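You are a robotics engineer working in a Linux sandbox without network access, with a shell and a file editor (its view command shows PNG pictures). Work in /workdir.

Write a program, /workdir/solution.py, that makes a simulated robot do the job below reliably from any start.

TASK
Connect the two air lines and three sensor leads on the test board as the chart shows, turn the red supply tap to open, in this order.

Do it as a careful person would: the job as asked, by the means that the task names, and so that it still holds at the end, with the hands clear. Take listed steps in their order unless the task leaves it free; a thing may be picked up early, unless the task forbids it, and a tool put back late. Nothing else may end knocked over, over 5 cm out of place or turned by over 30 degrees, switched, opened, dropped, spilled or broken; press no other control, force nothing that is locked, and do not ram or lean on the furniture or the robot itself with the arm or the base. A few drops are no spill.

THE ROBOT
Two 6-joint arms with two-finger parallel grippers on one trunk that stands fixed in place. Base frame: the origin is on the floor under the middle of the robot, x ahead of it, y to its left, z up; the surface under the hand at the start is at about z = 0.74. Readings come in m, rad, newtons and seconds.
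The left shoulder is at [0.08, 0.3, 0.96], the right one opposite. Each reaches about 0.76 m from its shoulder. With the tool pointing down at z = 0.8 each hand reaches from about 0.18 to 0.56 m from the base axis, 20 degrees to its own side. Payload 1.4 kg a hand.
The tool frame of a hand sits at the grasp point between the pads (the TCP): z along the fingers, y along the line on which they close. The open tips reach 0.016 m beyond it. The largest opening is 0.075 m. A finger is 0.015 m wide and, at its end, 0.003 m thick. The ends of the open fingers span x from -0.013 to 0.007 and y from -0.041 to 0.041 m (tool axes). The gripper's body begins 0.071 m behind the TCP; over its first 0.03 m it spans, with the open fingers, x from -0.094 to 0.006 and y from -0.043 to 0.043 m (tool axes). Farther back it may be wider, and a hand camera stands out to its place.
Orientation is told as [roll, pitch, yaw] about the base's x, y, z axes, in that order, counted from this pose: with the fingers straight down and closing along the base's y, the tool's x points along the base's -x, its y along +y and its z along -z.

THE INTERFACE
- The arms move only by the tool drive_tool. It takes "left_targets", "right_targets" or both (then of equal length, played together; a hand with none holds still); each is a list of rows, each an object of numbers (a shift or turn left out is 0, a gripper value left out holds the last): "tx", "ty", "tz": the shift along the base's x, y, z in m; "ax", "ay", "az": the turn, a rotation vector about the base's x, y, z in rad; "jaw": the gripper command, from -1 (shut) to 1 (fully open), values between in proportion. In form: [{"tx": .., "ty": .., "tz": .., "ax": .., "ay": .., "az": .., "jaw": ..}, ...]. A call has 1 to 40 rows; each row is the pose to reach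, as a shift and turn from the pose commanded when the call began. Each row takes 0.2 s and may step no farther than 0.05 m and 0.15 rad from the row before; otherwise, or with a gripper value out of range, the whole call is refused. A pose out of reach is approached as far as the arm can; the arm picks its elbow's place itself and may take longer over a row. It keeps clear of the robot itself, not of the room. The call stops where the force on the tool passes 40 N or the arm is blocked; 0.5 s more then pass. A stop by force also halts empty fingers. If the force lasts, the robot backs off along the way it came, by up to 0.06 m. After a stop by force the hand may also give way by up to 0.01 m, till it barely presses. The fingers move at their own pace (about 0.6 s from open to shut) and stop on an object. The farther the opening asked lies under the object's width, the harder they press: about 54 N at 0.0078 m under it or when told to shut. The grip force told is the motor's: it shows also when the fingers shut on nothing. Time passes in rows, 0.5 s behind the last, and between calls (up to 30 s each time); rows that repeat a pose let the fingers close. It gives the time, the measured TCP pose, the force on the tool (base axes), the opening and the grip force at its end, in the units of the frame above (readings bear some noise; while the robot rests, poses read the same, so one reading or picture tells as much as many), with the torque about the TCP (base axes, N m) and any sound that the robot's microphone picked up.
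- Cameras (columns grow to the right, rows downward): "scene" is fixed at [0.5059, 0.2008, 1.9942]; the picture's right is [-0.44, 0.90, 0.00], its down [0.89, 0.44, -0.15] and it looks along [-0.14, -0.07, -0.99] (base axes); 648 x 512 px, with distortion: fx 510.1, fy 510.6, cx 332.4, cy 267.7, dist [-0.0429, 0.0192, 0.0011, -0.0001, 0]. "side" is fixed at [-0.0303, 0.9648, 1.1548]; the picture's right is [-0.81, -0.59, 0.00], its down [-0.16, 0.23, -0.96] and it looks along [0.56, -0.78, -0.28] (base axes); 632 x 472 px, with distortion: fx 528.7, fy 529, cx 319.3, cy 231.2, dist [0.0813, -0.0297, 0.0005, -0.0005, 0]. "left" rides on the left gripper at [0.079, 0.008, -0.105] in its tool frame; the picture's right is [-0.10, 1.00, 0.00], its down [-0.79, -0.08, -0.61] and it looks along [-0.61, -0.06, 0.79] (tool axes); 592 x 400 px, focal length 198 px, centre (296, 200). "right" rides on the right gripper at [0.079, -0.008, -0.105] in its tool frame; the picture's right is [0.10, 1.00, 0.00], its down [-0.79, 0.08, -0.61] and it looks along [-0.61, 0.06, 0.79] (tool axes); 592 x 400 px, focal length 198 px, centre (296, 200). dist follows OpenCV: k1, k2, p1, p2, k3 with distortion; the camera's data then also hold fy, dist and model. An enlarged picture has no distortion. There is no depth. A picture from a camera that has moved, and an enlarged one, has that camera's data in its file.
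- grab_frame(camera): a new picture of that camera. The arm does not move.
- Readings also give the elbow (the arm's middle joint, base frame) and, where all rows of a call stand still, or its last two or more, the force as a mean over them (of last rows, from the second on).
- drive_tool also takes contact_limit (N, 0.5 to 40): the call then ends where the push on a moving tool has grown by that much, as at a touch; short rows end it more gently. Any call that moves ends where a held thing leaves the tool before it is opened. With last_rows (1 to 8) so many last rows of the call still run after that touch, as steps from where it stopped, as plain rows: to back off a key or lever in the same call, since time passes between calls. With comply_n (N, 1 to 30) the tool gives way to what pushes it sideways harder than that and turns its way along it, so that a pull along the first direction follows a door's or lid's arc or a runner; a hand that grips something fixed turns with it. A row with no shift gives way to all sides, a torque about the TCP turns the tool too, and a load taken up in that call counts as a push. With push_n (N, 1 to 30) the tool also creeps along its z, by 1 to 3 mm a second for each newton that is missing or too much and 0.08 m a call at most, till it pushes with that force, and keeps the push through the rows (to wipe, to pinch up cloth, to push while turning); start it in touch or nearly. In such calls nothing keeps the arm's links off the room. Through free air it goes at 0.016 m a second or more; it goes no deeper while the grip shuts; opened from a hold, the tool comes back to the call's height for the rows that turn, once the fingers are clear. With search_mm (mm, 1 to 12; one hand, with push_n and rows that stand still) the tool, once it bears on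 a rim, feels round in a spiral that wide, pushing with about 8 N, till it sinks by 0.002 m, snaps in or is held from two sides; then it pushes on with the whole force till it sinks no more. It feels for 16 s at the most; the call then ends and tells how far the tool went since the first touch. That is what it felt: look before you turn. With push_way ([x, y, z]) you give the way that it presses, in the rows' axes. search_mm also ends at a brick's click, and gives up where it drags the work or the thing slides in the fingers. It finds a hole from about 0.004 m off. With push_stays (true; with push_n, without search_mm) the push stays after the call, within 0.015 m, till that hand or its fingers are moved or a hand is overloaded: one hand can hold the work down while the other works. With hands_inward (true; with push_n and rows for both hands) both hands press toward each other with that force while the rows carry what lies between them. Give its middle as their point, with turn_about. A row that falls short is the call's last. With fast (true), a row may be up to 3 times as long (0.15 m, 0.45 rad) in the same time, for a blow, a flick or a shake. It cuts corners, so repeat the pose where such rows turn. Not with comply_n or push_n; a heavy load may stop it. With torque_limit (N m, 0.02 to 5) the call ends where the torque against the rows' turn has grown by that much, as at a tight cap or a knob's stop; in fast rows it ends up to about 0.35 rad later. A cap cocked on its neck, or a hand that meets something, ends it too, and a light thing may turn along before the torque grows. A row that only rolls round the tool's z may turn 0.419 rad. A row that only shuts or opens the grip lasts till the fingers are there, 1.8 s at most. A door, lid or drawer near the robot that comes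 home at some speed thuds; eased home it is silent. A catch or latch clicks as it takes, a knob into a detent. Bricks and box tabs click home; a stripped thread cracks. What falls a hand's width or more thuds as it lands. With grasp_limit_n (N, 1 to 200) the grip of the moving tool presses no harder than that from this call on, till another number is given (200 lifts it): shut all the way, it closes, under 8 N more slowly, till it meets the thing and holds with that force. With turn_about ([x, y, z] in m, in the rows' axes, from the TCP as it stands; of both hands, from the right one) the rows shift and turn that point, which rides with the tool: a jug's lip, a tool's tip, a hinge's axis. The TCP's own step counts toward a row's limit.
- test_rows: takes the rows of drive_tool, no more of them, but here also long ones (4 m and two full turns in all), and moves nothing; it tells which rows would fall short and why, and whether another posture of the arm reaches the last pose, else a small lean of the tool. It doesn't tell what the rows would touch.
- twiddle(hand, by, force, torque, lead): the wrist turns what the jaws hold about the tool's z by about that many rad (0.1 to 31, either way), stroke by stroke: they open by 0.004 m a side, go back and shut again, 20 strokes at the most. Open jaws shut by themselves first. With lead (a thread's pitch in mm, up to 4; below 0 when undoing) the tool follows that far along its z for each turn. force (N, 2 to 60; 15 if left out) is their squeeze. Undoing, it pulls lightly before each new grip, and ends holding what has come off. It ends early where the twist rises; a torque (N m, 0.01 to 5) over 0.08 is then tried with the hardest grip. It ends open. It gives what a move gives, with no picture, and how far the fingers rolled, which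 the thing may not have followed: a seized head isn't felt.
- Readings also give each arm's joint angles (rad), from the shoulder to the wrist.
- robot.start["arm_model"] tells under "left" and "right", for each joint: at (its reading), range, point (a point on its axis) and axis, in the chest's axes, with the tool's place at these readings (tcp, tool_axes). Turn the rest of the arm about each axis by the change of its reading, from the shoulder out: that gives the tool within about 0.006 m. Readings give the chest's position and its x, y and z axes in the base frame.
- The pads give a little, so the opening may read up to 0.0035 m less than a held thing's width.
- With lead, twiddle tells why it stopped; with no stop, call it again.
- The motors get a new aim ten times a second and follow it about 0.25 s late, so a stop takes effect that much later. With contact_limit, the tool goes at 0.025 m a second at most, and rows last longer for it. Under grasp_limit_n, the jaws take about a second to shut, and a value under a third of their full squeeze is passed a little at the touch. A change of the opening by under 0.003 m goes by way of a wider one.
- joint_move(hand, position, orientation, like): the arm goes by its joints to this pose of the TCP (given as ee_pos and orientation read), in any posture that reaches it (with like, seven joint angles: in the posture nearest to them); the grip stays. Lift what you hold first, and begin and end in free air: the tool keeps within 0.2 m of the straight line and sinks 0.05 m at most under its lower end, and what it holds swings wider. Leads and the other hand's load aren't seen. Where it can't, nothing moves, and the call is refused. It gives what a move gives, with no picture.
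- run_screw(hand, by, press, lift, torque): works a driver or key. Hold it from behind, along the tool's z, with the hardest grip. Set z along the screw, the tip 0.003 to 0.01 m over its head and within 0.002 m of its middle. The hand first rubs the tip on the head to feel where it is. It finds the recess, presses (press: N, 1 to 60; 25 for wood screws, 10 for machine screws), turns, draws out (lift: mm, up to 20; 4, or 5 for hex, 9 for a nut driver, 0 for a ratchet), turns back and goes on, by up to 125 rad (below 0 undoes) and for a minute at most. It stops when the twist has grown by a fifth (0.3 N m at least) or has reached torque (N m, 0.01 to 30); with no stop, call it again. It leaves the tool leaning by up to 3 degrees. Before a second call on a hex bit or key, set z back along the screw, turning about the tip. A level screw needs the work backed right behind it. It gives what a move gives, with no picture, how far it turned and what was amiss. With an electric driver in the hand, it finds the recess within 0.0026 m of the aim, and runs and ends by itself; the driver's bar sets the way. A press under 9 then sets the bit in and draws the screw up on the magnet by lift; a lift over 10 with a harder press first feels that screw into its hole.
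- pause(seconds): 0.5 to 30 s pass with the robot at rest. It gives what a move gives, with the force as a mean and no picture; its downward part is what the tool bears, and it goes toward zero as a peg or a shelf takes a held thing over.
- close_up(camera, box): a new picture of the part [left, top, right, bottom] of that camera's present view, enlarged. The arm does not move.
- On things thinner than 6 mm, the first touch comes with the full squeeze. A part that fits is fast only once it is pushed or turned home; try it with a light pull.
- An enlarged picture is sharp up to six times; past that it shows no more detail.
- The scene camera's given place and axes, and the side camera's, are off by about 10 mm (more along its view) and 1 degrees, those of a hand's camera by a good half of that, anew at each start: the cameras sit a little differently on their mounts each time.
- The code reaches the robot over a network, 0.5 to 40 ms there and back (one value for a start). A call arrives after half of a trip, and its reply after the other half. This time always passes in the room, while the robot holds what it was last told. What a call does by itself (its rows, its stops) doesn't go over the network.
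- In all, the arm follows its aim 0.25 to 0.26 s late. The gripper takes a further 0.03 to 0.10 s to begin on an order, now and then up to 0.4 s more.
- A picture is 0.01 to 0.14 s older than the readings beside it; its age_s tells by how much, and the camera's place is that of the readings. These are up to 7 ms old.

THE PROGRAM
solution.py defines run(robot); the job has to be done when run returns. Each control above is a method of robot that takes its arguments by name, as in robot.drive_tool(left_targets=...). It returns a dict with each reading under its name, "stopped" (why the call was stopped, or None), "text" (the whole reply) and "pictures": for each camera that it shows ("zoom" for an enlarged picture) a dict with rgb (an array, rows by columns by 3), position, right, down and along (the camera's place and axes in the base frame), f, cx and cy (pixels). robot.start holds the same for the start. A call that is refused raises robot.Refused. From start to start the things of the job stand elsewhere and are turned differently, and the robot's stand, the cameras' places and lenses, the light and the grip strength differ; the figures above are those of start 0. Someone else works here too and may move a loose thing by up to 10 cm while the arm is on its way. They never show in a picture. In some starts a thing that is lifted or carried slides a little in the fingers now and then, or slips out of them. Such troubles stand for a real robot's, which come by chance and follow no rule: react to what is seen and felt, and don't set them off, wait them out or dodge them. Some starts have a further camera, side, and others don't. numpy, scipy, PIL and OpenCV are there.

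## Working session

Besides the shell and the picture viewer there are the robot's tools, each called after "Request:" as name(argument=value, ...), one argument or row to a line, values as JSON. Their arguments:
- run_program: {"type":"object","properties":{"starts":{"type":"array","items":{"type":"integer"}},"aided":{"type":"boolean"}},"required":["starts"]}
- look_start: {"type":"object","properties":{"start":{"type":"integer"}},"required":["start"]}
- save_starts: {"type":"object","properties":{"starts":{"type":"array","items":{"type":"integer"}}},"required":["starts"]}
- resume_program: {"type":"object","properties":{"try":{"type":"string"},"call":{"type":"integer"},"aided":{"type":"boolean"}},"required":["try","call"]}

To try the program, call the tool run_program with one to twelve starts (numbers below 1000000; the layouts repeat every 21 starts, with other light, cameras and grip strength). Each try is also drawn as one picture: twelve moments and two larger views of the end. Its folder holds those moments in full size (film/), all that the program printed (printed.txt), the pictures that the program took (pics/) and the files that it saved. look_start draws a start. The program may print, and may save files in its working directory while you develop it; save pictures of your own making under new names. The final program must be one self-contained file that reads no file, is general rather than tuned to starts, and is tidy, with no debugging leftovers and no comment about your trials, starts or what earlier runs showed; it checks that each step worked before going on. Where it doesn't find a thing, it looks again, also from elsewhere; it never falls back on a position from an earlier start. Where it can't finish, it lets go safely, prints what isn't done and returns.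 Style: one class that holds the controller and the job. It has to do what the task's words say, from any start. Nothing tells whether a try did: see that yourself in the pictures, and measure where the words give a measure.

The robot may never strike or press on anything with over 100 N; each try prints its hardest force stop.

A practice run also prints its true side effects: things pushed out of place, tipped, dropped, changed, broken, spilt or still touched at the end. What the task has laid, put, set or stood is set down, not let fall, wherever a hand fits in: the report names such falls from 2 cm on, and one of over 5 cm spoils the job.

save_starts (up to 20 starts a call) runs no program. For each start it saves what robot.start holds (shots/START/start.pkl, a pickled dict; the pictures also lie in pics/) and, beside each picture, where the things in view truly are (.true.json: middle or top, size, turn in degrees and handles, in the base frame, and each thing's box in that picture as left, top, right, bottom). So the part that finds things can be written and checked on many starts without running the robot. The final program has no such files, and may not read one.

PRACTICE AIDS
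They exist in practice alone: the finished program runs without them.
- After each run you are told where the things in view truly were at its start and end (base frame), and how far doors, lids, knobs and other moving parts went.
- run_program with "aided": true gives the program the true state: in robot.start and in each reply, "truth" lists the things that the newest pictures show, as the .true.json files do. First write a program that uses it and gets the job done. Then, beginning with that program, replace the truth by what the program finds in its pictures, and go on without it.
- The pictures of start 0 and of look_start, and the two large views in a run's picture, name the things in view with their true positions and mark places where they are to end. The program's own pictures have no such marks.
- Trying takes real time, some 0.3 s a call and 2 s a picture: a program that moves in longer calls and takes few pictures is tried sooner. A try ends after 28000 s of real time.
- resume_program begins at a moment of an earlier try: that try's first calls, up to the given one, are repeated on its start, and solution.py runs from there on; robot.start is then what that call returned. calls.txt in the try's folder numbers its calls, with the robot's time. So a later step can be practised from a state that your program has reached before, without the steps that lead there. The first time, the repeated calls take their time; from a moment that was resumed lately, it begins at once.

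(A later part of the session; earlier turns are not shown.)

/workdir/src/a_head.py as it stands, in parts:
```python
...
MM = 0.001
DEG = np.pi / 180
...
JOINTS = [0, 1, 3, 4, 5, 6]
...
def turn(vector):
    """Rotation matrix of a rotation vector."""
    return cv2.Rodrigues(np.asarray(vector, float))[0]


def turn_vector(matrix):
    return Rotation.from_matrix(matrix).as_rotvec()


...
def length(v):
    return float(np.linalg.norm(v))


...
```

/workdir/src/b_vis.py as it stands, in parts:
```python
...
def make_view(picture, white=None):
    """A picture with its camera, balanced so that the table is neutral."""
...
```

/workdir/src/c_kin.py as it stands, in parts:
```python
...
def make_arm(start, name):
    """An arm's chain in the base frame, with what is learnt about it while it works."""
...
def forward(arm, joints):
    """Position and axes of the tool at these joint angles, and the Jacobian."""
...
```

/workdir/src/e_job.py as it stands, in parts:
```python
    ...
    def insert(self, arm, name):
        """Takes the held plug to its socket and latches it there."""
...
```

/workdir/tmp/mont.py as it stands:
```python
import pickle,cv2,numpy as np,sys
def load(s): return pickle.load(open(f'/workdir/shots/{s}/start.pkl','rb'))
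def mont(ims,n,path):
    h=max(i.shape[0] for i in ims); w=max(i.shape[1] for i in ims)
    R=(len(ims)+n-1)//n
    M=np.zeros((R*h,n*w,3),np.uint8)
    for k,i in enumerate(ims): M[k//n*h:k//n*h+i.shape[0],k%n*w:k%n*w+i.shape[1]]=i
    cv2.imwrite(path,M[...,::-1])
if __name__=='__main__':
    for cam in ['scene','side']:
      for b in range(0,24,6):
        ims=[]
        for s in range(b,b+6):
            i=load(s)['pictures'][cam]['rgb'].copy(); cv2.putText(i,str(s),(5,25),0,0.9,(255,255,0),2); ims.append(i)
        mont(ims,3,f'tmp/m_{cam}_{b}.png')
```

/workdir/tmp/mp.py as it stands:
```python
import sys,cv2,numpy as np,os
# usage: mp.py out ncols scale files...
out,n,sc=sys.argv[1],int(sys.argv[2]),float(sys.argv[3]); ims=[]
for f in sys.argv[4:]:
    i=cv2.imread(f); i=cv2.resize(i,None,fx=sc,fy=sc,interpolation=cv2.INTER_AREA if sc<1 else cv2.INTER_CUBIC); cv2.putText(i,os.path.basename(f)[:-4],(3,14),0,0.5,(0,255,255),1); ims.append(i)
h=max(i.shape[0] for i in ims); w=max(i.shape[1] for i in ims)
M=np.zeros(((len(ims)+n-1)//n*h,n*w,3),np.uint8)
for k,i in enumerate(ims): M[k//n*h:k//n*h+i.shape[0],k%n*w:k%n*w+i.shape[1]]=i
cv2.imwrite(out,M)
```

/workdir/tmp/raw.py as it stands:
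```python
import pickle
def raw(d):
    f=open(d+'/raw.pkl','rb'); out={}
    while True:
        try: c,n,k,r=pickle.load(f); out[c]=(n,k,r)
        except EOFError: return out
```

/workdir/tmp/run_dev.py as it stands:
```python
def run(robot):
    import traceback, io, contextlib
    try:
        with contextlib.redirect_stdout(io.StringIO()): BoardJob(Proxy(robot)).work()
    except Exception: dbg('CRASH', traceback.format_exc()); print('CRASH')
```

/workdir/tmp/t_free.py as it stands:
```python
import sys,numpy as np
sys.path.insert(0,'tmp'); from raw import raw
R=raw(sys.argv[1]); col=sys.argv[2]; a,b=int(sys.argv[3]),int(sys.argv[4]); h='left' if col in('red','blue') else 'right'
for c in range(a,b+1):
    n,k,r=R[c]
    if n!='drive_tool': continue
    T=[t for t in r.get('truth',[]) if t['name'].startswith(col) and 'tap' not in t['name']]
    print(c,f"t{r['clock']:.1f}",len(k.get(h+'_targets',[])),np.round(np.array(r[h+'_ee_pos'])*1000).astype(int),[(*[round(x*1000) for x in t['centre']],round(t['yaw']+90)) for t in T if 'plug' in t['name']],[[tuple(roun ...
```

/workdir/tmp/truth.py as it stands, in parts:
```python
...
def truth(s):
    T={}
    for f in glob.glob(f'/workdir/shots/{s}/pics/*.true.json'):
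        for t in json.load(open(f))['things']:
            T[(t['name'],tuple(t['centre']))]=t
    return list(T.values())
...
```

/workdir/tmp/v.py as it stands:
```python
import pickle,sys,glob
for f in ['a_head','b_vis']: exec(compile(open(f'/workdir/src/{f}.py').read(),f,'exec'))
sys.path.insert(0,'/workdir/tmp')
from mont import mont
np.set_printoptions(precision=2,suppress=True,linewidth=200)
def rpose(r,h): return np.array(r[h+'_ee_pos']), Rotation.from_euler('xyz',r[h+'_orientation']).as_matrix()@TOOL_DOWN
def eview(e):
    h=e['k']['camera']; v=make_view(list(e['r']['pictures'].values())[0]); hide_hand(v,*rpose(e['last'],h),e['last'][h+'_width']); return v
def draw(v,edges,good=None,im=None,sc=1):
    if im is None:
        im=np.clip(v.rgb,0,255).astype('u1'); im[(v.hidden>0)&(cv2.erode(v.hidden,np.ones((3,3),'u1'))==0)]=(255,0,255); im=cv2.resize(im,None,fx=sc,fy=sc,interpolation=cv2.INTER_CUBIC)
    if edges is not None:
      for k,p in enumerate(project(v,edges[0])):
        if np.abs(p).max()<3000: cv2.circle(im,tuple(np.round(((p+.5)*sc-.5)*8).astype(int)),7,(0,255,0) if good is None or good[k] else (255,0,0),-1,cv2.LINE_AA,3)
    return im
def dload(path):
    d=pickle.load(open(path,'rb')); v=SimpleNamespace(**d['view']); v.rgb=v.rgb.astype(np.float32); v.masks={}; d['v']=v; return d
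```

```bash
cd /workdir && f() { grep -v '^~' runs/016_start$1/log.txt | awk -F'[c ]' -v a=$2 -v b=$3 '$2>=a && $2<=b' | grep -v 'short\| board \|spares' | cut -c1-${4:-150}; echo; }; f 0 119 129; f 1 142 174; f 1 244 254;  f 2 392 438; ls runs/016_start4/d14[1-4]*jpg runs/016_start4/d15[0-3]*jpg
```

```text
c119 t165<57> found red [407 357 737] 27.2 0.8  
c119 t165 plans 1 ((red (13 [28.0 -16.0 0.0]))) truth (((436 189 782 0) (420 370 750 192)))
c119 t165 ===== red SHUT [407 357 737] 27.2
c121 t169<59> sight [403 359 746] 29.9 2.66 0.8
c125 t174 grip miss [-6.4 -2.8 1.1] 1.97 0.664 [-2.0 -0.6 8.7]
c127 t178 grip miss [6.1 -6.3 0.2] 4.02 0.717 [-0.4 -0.6 5.1]
c129 t180 grip miss [-9.4 -1.8 1.5] 2.18 0.665 [-1.5 -0.1 4.5]
c129 t180 SETBACK the fingers do not get round the red plug

c143 t183<67> home B [-0.78 0.71 -0.48] 1 0.932
c146 t188<68> shift 84 0.359 [-6.3 20.5 -5.5]
c148 t188<69> found red [421 125 797] 0.316 0.8  
c148 t188 plans 1 ((red (4.8 [28.0 8.0 0.0]))) truth (((436 139 782 -1) (342 260 748 52)))
c148 t188 ===== red SHUT [421 125 797] 0.316
c150 t192<71> lost ((436 139 782 -1) (342 260 748 52))
c150 t192 SETBACK the red plug is not where it was
c154 t198<72> shift 86 0.339 [-8.8 21.5 -1.3]
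c157 t198<73> found red [334 227 755] 57.9 0.565  
c162 t205<76> shift 61 0.57 [5.5 3.0 -9.9]
c164 t205<77> found red [338 246 741] 56.3 0.692  
c164 t205 plans 3 ((red (0 [28.0 0.0 0.0]))) truth (((436 139 782 -1) (342 260 748 52)))
c164 t205 ===== red SHUT [338 246 741] 56.3
c166 t210<79> sight [330 252 744] 55.3 1.42 0.739
c170 t214 grip miss [13.4 -6.2 -8.0] -1.62 0.597 [-0.1 0.3 4.7]
c172 t216 grip miss [-13.3 -3.6 5.6] -0.162 0.746 [0.5 -0.5 1.7]
c174 t219 grip miss [-9.9 -3.4 2.5] 3.61 0.763 [-0.1 -1.0 2.9]
c174 t219 SETBACK the fingers do not get round the red plug

c246 t316<114> shift 267 0.827 [1.8 -6.6 -8.2]
c248 t316<115> found yellow [448 -355 737] 18.6 1  
c248 t316<116> found yellow [443 -305 713] 21.5 0.668  
c249 t316<117> found grey [393 -545 734] -2.94 1  
c249 t316<118> found grey [402 -504 720] -2.31 0.868  
c252 t319<120> found green [610 -419 732] 27.3 1  
c252 t319<121> found green [594 -375 722] 27.6 0.99  
c252 t319 plans 2 ((yellow (0 [28.0 0.0 0.0])) (yellow (0 [28.0 0.0 0.0])) (grey (0 [28.0 0.0 0.0])) (grey (0 [28.0 0.0 0.0])) (green (0 [28.0 0.0 0.0
c252 t319 ===== yellow JAW [443 -305 713] 21.5
c254 t324<123> lost ((446 -299 747 19) (462 -346 747 19))
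c254 t324 SETBACK the yellow plug is not where it was

c392 t500<193> found green [510 -302 739] -67 0.695  
c392 t500 plans 2 ((green (46.5 [28.0 -8.0 0.0])) (green (29 [24.0 8.0 0.0]))) truth (((511 -316 748 114) (490 -360 748 77)))
c392 t500 ===== green CAP [510 -302 739] -67
c394 t506<195> sight [505 -303 740] -66.8 0.362 0.792
c398 t510 grip miss [1.14 -0.32 0.85] 0.504 0.637 [-0.8 0.6 4.1]
c399 t512 lane 8
c402 t533 carried ((401 -92 793 181) (409 -134 793 94))
c405 t535<199> held [10.8 -0.2 10.0] 19.8 was [12.0 -0.0 10.3] 24.4 0.432 0.5 13.2
c406 t535 tip [-9.9 -1.5 2.4] [0.3 4.3]
c408 t537 tip [-3.7 -1.2 -1.6] [0.43 -0.68]
c410 t539 tip [-3.7 -1.2 -0.7] [0.63 -1.12]
c412 t540 tip [-3.7 -1.3 -0.5] [0.9 -1.9]
c414 t542 tip [-3.7 -1.4 -2.9] [0.53 -1.32]
c416 t543<205> held [10.6 -0.3 10.3] 17 was [10.8 -0.2 10.0] 19.8 0.328 0.368 13.2
c416 t543 SETBACK the green plug sits badly in the fingers
c416 t543 lane 24
c418 t558 carried ((383 -300 779 181) (401 -335 760 99))
c424 t568<206> shift 183 0.799 [1.7 -4.2 -3.7]
c426 t568<207> found green [392 -327 744] -64.9 0.998  
c426 t568<208> found green [364 -303 740] -3.55 0.867  
c426 t568 plans 1 ((green (0 [28.0 0.0 0.0])) (green (0 [28.0 0.0 0.0]))) truth (((381 -301 748 177) (399 -338 750 117)))
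c426 t568 ===== green CAP [364 -303 740] -3.55
c428 t572<210> sight [366 -299 740] -2.35 -0.431 0.878
c432 t576 grip miss [-2.1 -0.3 -0.7] 0.576 0.819 [-0.4 -1.6 6.9]
c433 t578 lane 8
c435 t592 carried ((396 -92 794 180) (407 -127 794 101))
c438 t594<214> held [6.2 -0.3 8.7] 29.8 was [6.4 -0.0 9.0] 27.2 0.03 0.429 13.4
c438 t594 SETBACK the green plug sits badly in the fingers
c438 t594 lane 24

runs/016_start4/d141_shift.jpg
runs/016_start4/d142_found.jpg
runs/016_start4/d143_found.jpg
runs/016_start4/d144_wide.jpg
runs/016_start4/d150_sight.jpg
runs/016_start4/d151_sight.jpg
runs/016_start4/d152_sight.jpg
runs/016_start4/d153_sight.jpg
```

```bash
cd /workdir && python3 tmp/mp.py tmp/m.png 3 0.72 runs/016_start4/d14[14]*jpg runs/016_start4/d152*jpg runs/016_start0/d06[13]*.jpg runs/016_start1/d068*.jpg runs/016_start1/d08[13]*.jpg runs/016_start1/d116*.jpg runs/016_start2/d199*.jpg runs/016_start2/d214*.jpg runs/016_start2/d195*.jpg
```

```text
(no output)
```

View /workdir/tmp/m.png

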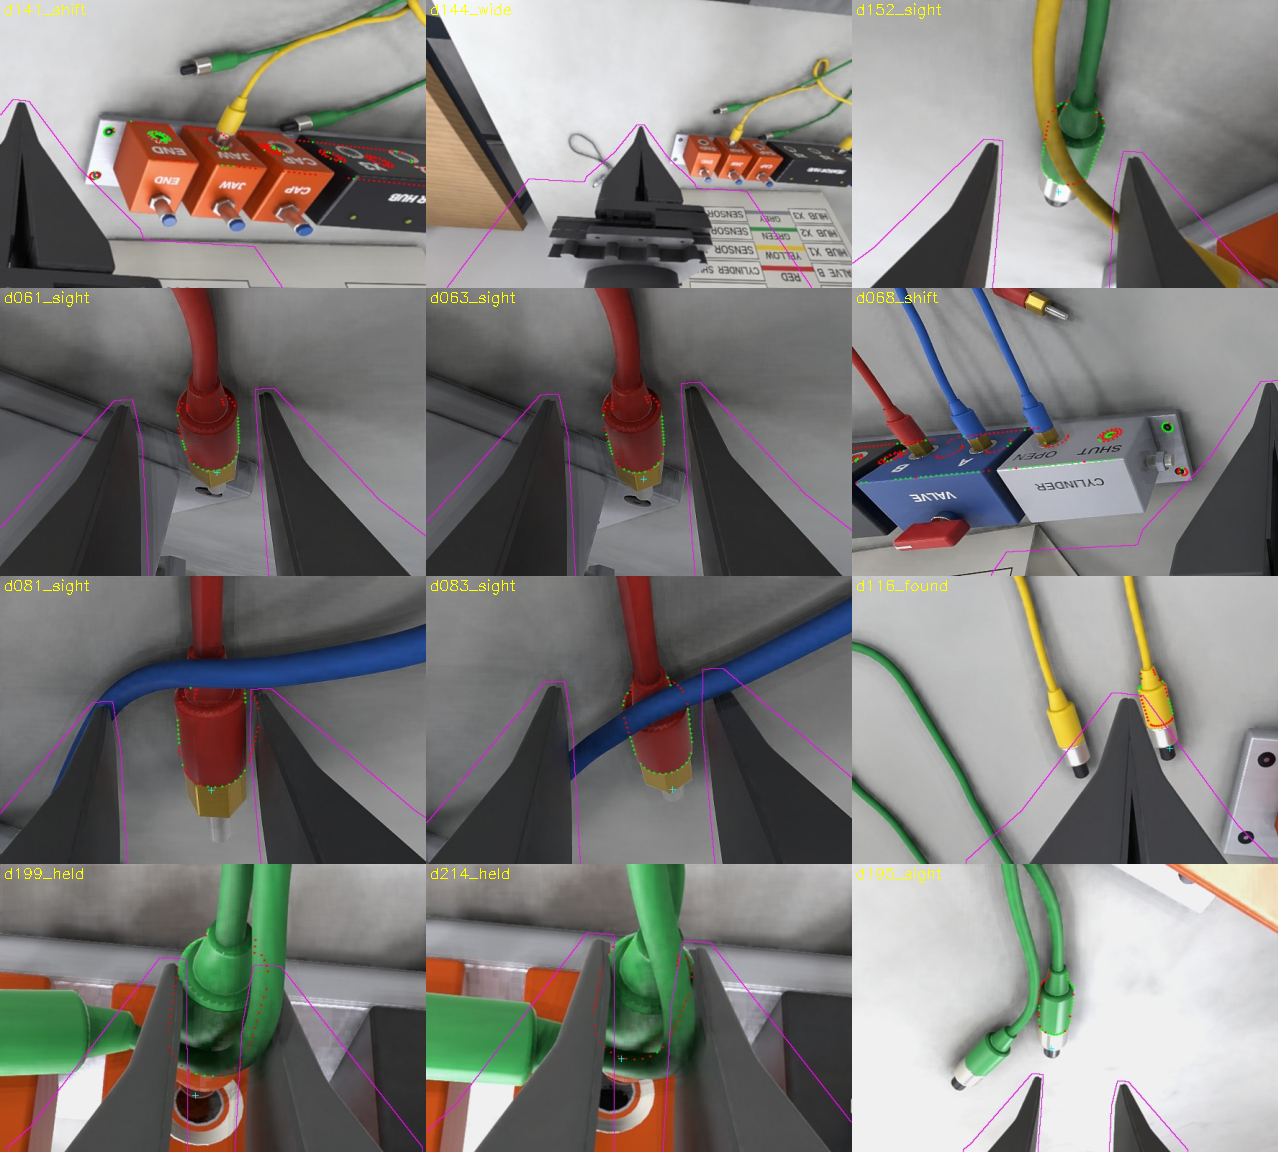

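```bash
cd /workdir && cat > tmp/t_cal.py <<'E'
exec(open('tmp/v.py').read()); exec(open('src/c_kin.py').read())
from raw import raw
from scipy.optimize import least_squares
import re
def load(run):
    s=int(run.split('start')[1]); st=pickle.load(open(f'shots/{s}/start.pkl','rb')); out={'left':[],'right':[]}
    tap=[t for t in json.load(open(glob.glob(f'shots/{s}/pics/*scene.true.json')[0]))['things'] if 'tap' in t['name']]
    from truth import truth
    tap=[t for t in truth(s) if 'tap' in t['name']][0]; org=np.array([tap['pivot'][0]-0.045,tap['pivot'][1],0.782])
    for f in sorted(glob.glob(run+'/d*.pkl')):
        d=pickle.load(open(f,'rb')); tag=d['tag']; v=SimpleNamespace(**d['view']); now=d['now']
        h=min(out,key=lambda h:length(np.array(now[h+'_ee_pos'])-v.eye)); p,ax=rpose(now,h); q=np.array(now[h+'_joint angles'])[JOINTS]
        if tag[0]=='board' and tag[1]>60 and tag[2]>0.7:
            o,a=d['extra'][4:6]; near=d['extra'][1]
            out[h].append(dict(k='b',p=p,ax=ax,q=q,cam=v.axes@(o+a@near-v.eye),rot=v.axes@a,true=org+near,f=f[-8:-4]))
        elif tag[0] in('found','sight') and d['plug'].score>0.93:
            pl=d['plug']; c=pl.rear+(19.5*MM if pl.colour in('red','blue') else 17*MM)*pl.axis
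            T=[np.array(t['centre']) for t in d['truth'] if t['name'].startswith(pl.colour) and 'plug' in t['name']]
            T=sorted(T,key=lambda t:length(t-c))
            if T and length(T[0]-c)<0.03 and (len(T)<2 or length(T[1]-c)>length(T[0]-c)+0.012): out[h].append(dict(k=tag[0][0],p=p,ax=ax,q=q,cam=v.axes@(c-v.eye),true=T[0],f=f[-8:-4]))
    return st,out
import json
if __name__=='__main__':
  D={r:load(r) for r in sys.argv[1:]}
  pickle.dump({r:({k:v for k,v in st.items()},o) for r,(st,o) in D.items()},open('tmp/cal.pkl','wb'))
  for r,(st,o) in D.items(): print(r,{h:[sum(m['k']==k for m in o[h]) for k in 'bfs'] for h in o})
E
python3 tmp/t_cal.py runs/016_start{0,1,2,4,17}
cat > tmp/t_cal2.py <<'E'
exec(open('tmp/v.py').read()); exec(open('src/c_kin.py').read())
from scipy.optimize import least_squares
D=pickle.load(open('tmp/cal.pkl','rb'))
for r,(st,o) in D.items():
  for h in o:
    arm=make_arm(st,h); p,ax=rpose(st,h); v=make_view(st['pictures'][h]); ce=ax.T@(v.eye-p); ca=v.axes@ax
    M=o[h]
    for m in M:
        m['J']=forward(arm,m['q'])[2]
    def res(x,use,w=1):
        out=[]
        for m in M:
            if m['k'] not in use: continue
            tw=m['J']@x[:6]; R=turn(tw[3:])@m['ax']; P=m['p']+tw[:3]
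            C=ca@turn(x[9:12]).T@R.T; e=P+R@(ce+x[6:9])+C.T@m['cam']-m['true']-x[12:15]
            out.append(e/(2*MM))
            if m['k']=='b' and w: out.append(turn_vector(C.T@m['rot'])/(0.5*DEG))
        return out
    pri=np.array([.01,.01,.01,.05,.05,.05,.006,.006,.006,.012,.012,.012,.003,.003,.003])
    for use in ('b','bfs'):
        x=least_squares(lambda x:np.concatenate(res(x,use)+[x/pri]),np.zeros(15),loss='soft_l1').x
        rms={k:np.sqrt(np.mean(np.square(res(x,k,0)),0))*2 for k in 'bfs'}
        print(r[-7:],h[0],use.ljust(3),'dq',np.round(x[:6]/DEG,1),'cam',np.round(x[6:9]/MM),np.round(x[9:12]/DEG,1),'rms',*[k+str(np.round(v,1)) for k,v in rms.items()],'rot',np.round(np.sqrt(np.mean(np.square(res(x,'b')[1::2]),0))*.5,1))
E
python3 tmp/t_cal2.py
```

```text
runs/016_start0 {'left': [52, 0, 0], 'right': [53, 7, 12]}
runs/016_start1 {'left': [39, 0, 0], 'right': [43, 20, 16]}
runs/016_start2 {'left': [41, 0, 0], 'right': [77, 16, 8]}
runs/016_start4 {'left': [42, 0, 0], 'right': [63, 20, 29]}
runs/016_start17 {'left': [35, 0, 0], 'right': [43, 15, 16]}
_start0 l b   dq [ 0.7 -0.2  0.2 -1.1  0.7 -1.1] cam [4. 5. 2.] [ 0.5 -2.3 -0.1] rms b[1.3 1.1 0.6] fnan snan rot [0.1 0.3 0.2]
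_start0 l bfs dq [ 0.7 -0.2  0.2 -1.1  0.7 -1.1] cam [4. 5. 2.] [ 0.5 -2.3 -0.1] rms b[1.3 1.1 0.6] fnan snan rot [0.1 0.3 0.2]
_start0 r b   dq [ 0.7  0.8 -0.2  0.6  1.9 -0.6] cam [10.  1. -2.] [ 0.  -2.3 -0.1] rms b[1.4 1.3 0.8] f[7.2 4.5 8.5] s[2.1 2.7 3.7] rot [0.1 0.3 0.2]
_start0 r bfs dq [ 0.4  0.6 -0.6  1.3  1.4 -0.9] cam [18.  1.  6.] [ 0.1 -2.7 -0.1] rms b[1.5 1.4 1.2] f[3.8 3.6 5.1] s[1.5 1.2 3.4] rot [0.1 0.3 0.2]
_start1 l b   dq [ 0.5 -0.2  0.2 -4.4 -0.6  4.5] cam [0. 0. 6.] [-0.1 -1.1 -0.1] rms b[1.4 0.9 0.8] fnan snan rot [0.1 0.5 0.2]
_start1 l bfs dq [ 0.5 -0.2  0.2 -4.4 -0.6  4.5] cam [0. 0. 6.] [-0.1 -1.1 -0.1] rms b[1.4 0.9 0.8] fnan snan rot [0.1 0.5 0.2]
_start1 r b   dq [ 0.3  0.6 -0.  -1.8  0.7  1.6] cam [ 6. -5.  3.] [-0.6 -2.3  0.2] rms b[1.5 1.1 0.7] f[5.2 3.7 4.4] s[1.4 1.6 3.5] rot [0.1 0.3 0.2]
_start1 r bfs dq [ 0.   0.  -0.4 -0.5  0.1  1.4] cam [ 6. -2.  5.] [-0.4 -2.8  0.1] rms b[1.4 1.3 1.7] f[3.7 2.  3.3] s[1.1 0.8 2.2] rot [0.1 0.3 0.2]
_start2 l b   dq [ 0.4  0.1 -0.2  0.9  0.2 -0.5] cam [ 2.  3. -4.] [ 0.1 -1.6 -0.1] rms b[1.2 1.  0.7] fnan snan rot [0.1 0.2 0.2]
_start2 l bfs dq [ 0.4  0.1 -0.2  0.9  0.2 -0.5] cam [ 2.  3. -4.] [ 0.1 -1.6 -0.1] rms b[1.2 1.  0.7] fnan snan rot [0.1 0.2 0.2]
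_start2 r b   dq [ 0.1  1.2 -0.2 -1.7 -0.1  2.8] cam [15. -9. -1.] [-0.7 -2.5  0.3] rms b[1.5 1.  0.6] f[4.1 2.5 5.2] s[1.4 1.5 3.3] rot [0.1 0.3 0.2]
_start2 r bfs dq [-0.2  1.3 -0.8 -1.  -0.2  2.6] cam [16. -8.  1.] [-0.9 -2.6  0.3] rms b[1.4 1.1 0.7] f[2.1 2.3 4.9] s[1.5 0.7 3.2] rot [0.1 0.3 0.2]
_start4 l b   dq [ 0.5 -0.  -0.3  1.6  1.1  2.3] cam [-4.  1.  1.] [ 0.3 -1.7 -0.2] rms b[1.2 1.  0.7] fnan snan rot [0.1 0.3 0.2]
_start4 l bfs dq [ 0.5 -0.  -0.3  1.6  1.1  2.3] cam [-4.  1.  1.] [ 0.3 -1.7 -0.2] rms b[1.2 1.  0.7] fnan snan rot [0.1 0.3 0.2]
_start4 r b   dq [ 0.7  0.7 -0.3 -2.   1.5  0.1] cam [ 5. -3. -2.] [-1.  -2.5  0. ] rms b[1.5 1.1 0.6] f[3.1 3.3 5. ] s[1.5 2.8 1.6] rot [0.2 0.4 0.2]
_start4 r bfs dq [ 0.5  1.  -1.4 -1.1  1.2 -0.1] cam [ 6. -4. -0.] [-0.9 -2.7  0. ] rms b[1.5 1.2 0.8] f[2.1 3.4 3.8] s[1.  2.  1.3] rot [0.1 0.4 0.2]
start17 l b   dq [-0.   0.1  0.1  3.8 -2.2  0.2] cam [4. 0. 7.] [ 0.2 -1.6 -0. ] rms b[0.9 1.3 1.3] fnan snan rot [0.1 0.3 0.2]
start17 l bfs dq [-0.   0.1  0.1  3.8 -2.2  0.2] cam [4. 0. 7.] [ 0.2 -1.6 -0. ] rms b[0.9 1.3 1.3] fnan snan rot [0.1 0.3 0.2]
start17 r b   dq [ 0.5  0.3 -0.5  0.9  2.  -1.3] cam [-0.  3.  7.] [ 0.1 -1.1 -0.2] rms b[1.5 1.3 0.6] f[1.  2.6 2.1] s[2.  2.3 1.7] rot [0.1 0.3 0.2]
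start17 r bfs dq [ 0.7  0.5 -0.5  1.1  1.9 -1.2] cam [1. 1. 8.] [-0.  -1.4 -0.1] rms b[1.5 1.4 0.6] f[0.5 1.9 1.4] s[1.1 0.6 1.3] rot [0.1 0.3 0.2]
numpy/_core/fromnumeric.py:3860: RuntimeWarning: Mean of empty slice.
  return _methods._mean(a, axis=axis, dtype=dtype,
numpy/_core/_methods.py:144: RuntimeWarning: invalid value encountered in scalar divide
  ret = ret.dtype.type(ret / rcount)
```

```bash
cd /workdir && sed -i 's/score>0.93/score>(0.76 if d["plug"].colour in ("red","blue") else 0.93)/' tmp/t_cal.py && python3 tmp/t_cal.py runs/016_start{0,1,2,4,17} >/dev/null
cat > tmp/t_cal3.py <<'E'
exec(open('tmp/v.py').read()); exec(open('src/c_kin.py').read())
from scipy.optimize import least_squares
D=pickle.load(open('tmp/cal.pkl','rb'))
S=[]
for r,(st,o) in D.items():
  for h in o:
    arm=make_arm(st,h); p,ax=rpose(st,h); v=make_view(st['pictures'][h]); ce=ax.T@(v.eye-p); ca=v.axes@ax; M=o[h]
    A={k:np.array([m[k] for m in M]) for k in ('p','ax','cam','true','q','k')}; A['J']=np.array([forward(arm,m['q'])[2] for m in M]); A['rot']=np.array([m.get('rot',np.eye(3)) for m in M]); A['ce']=ce; A['ca']=ca; A['n']=r[-3:]+h[0]
    com=np.array([-0.02,0,-0.11]); A['tau']=np.einsum('nij,ni->nj',A['J'],np.c_[np.tile(-Z,(len(M),1)),np.cross(A['ax']@com,-Z)])
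    S.append(A)
def res(A,x,g):
    dq=x[:6]+A['tau']*g[:6]
    tw=np.einsum('nij,nj->ni',A['J'],dq); R=Rotation.from_rotvec(tw[:,3:]).as_matrix()@A['ax']; P=A['p']+tw[:,:3]
    C=R@turn(x[9:12]+g[6:9])@A['ca'].T; sc=np.where(A['k']=='b',1,1+g[9])[:,None]
    e=P+R@(A['ce']+x[6:9])+np.einsum('nij,nj->ni',C,A['cam']*sc)-A['true']
    return e/MM,Rotation.from_matrix(C@A['rot']).as_rotvec()[A['k']=='b']/DEG
pri=np.array([.01,.01,.01,.04,.04,.04,.006,.006,.006,.012,.012,.012])
def full(z,gp):
    g=z[:10]; out=[g/gp]
    for i,A in enumerate(S):
        x=z[10+12*i:22+12*i]; e,r=res(A,x,g); out+=[(e/np.where(A['k']=='f',3,2)[:,None]).ravel(),r.ravel()/.5,x/pri]
    return np.concatenate(out)
for gp in (np.r_[[1e-6]*6,[1e-6]*3,1e-6],np.r_[[1e-6]*6,[.1]*3,.1],np.r_[[1]*6,[.1]*3,.1]):
    z=least_squares(full,np.zeros(10+12*len(S)),args=(gp,),loss='soft_l1',max_nfev=15).x; print('g',np.round(z[:10],3))
    E=[res(A,z[10+12*i:22+12*i],z[:10]) for i,A in enumerate(S)]; K=np.concatenate([A['k'] for A in S]); e=np.vstack([a for a,b in E])
    print({k:(np.round(np.mean(e[K==k],0),1),np.round(np.std(e[K==k],0),1)) for k in 'bfs'},np.vstack([b for a,b in E]).std(0))
    Xs=z[10:].reshape(-1,12); print('mean',np.round(Xs.mean(0)*1000,0),'\nstd',np.round(Xs.std(0)*1000,0))
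E
time python3 tmp/t_cal3.py
```

```text
g [ 0.  0.  0. -0.  0.  0. -0. -0. -0. -0.]
{'b': (array([ 0.3, -0. ,  0.4]), array([1.4, 1.4, 1.5])), 'f': (array([ 0.3, -0.6, -1.1]), array([3.9, 3.7, 5.5])), 's': (array([ 0.4,  0.1, -1.2]), array([2.5, 5. , 1.9]))} [0.22 0.36 0.21]
mean [  3.  -3.  -1.  -9.   5.   4.   7.  -1.   1.   3. -22.  -2.] 
std [ 7.  7.  6. 15. 13. 16.  7.  5.  4.  9. 15. 16.]
g [ 0.    0.    0.   -0.    0.    0.    0.01 -0.03 -0.   -0.01]
{'b': (array([ 0.4, -0. ,  0.2]), array([1.6, 1.3, 1.5])), 'f': (array([ 0.7, -0.3,  0.1]), array([3.8, 3.2, 5.7])), 's': (array([-0.7,  0.5, -0.8]), array([2.6, 4.5, 1.7]))} [0.17 0.38 0.22]
mean [ 1.  1. -0. -2.  1.  4.  6. -1.  2.  1. -3. -0.] 
std [ 8.  7.  7. 13. 10. 14.  8.  5.  5.  8. 12. 15.]
g [ 0.    0.01  0.   -0.    0.    0.    0.01 -0.03 -0.   -0.01]
{'b': (array([ 0.4, -0.1,  0.1]), array([1.6, 1.4, 1.4])), 'f': (array([ 0.9, -0.3,  0.1]), array([3.7, 3.2, 5.7])), 's': (array([-0.8,  0.5, -0.8]), array([2.6, 4.5, 1.7]))} [0.17 0.38 0.22]
mean [ 1.  0. -1. -3.  1.  4.  5. -1.  2.  1. -3. -0.] 
std [ 8.  7.  7. 13. 10. 14.  8.  5.  5.  8. 12. 15.]
real	0m11.581s
user	0m18.536s
sys	0m0.115s
```

```bash
cd /workdir && python3 tmp/t_free.py runs/016_start17 yellow 167 190 | cut -c1-130; python3 - <<'E'
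import sys,numpy as np
sys.path.insert(0,'tmp'); from raw import raw
R=raw('runs/016_start0'); last=None
for c,(n,k,r) in R.items():
    T=[tuple(round(x*100) for x in t['centre'][:2]) for t in r.get('truth',[]) if t['name'].startswith('grey') and 'plug' in t['name']]
    if len(T)==2 and T!=last and c>250 and c<455: print(c,n,T,np.round(r.get('right_ee_pos',0),2)); last=T
E
python3 tmp/mp.py tmp/m.png 3 0.7 $(ls runs/016_start17/d*_wide.jpg | sed -n '5,7p') $(ls runs/016_start0/d*_wide.jpg | sed -n '7,12p')
```

```text
168 t219.4 14 [ 362 -246  794] [(376, -239, 747, 28), (397, -275, 747, 25)] [[(210, -328, 742), (223, -367, 746)]]
170 t221.3 5 [ 363 -243  775] [(376, -239, 747, 28), (397, -275, 747, 25)] [[(210, -328, 742), (223, -367, 746)]]
172 t223.6 7 [ 360 -245  758] [(376, -239, 747, 28), (397, -275, 747, 25)] [[(210, -328, 742), (223, -367, 746)]]
174 t225.4 4 [ 361 -245  758] [(376, -239, 748, 28), (397, -275, 747, 25)] [[(210, -328, 742), (223, -367, 746)]]
175 t234.2 40 [ 373 -184  802] [(388, -183, 792, 12), (382, -170, 748, 36)] [[(214, -223, 741), (216, -264, 739)]]
176 t238.5 19 [ 379 -146  802] [(396, -148, 792, 1), (367, -95, 748, 47)] [[(210, -182, 737), (223, -212, 740)]]
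178 t240.3 6 [ 401 -144  793] [(416, -143, 784, 1), (362, -73, 748, 57)] [[(224, -181, 739), (243, -206, 743)]]
181 t241.9 4 [ 407 -147  792] [(422, -146, 783, 1), (355, -55, 748, 64)] [[(233, -185, 741), (256, -206, 744)]]
183 t243.3 4 [ 416 -147  793] [(428, -146, 782, 0), (345, -42, 748, 72)] [[(242, -182, 743), (262, -206, 744)]]
185 t245.2 4 [ 420 -147  792] [(434, -146, 782, 0), (327, -28, 748, 80)] [[(251, -185, 742), (269, -205, 744)]]
186 t246.6 4 [ 418 -147  792] [(434, -146, 782, 0), (320, -22, 748, 82)] [[(252, -184, 742), (272, -203, 744)]]
187 t247.9 4 [ 419 -147  792] [(434, -146, 782, 0), (313, -17, 748, 84)] [[(253, -178, 743), (268, -201, 744)]]
188 t249.6 6 [ 412 -147  817] [(434, -146, 782, 0), (308, -13, 748, 86)] [[(254, -177, 743), (270, -199, 744)]]
190 t251.3 5 [ 413 -148  870] [(434, -146, 782, 0), (308, -13, 748, 86)] [[(254, -177, 743), (270, -199, 744)]]
251 drive_tool [(54, -42), (54, -48)] [ 0.33 -0.14  0.85]
353 drive_tool [(54, -43), (54, -48)] [ 0.54 -0.34  0.82]
354 drive_tool [(53, -43), (54, -48)] [ 0.43 -0.34  0.82]
355 drive_tool [(49, -38), (54, -48)] [ 0.39 -0.24  0.82]
356 drive_tool [(41, -27), (54, -48)] [ 0.39 -0.09  0.82]
357 drive_tool [(40, -23), (54, -47)] [ 0.39 -0.04  0.81]
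385 drive_tool [(33, -21), (54, -47)] [ 0.4  -0.32  0.82]
386 drive_tool [(28, -12), (50, -42)] [ 0.38 -0.14  0.81]
387 drive_tool [(29, -4), (47, -37)] [0.38 0.06 0.81]
388 drive_tool [(29, -3), (47, -37)] [0.38 0.08 0.81]
399 drive_tool [(29, -3), (47, -36)] [0.41 0.08 0.8 ]
408 drive_tool [(29, -2), (47, -36)] [0.41 0.08 0.8 ]
410 drive_tool [(30, -2), (47, -36)] [0.42 0.07 0.8 ]
```

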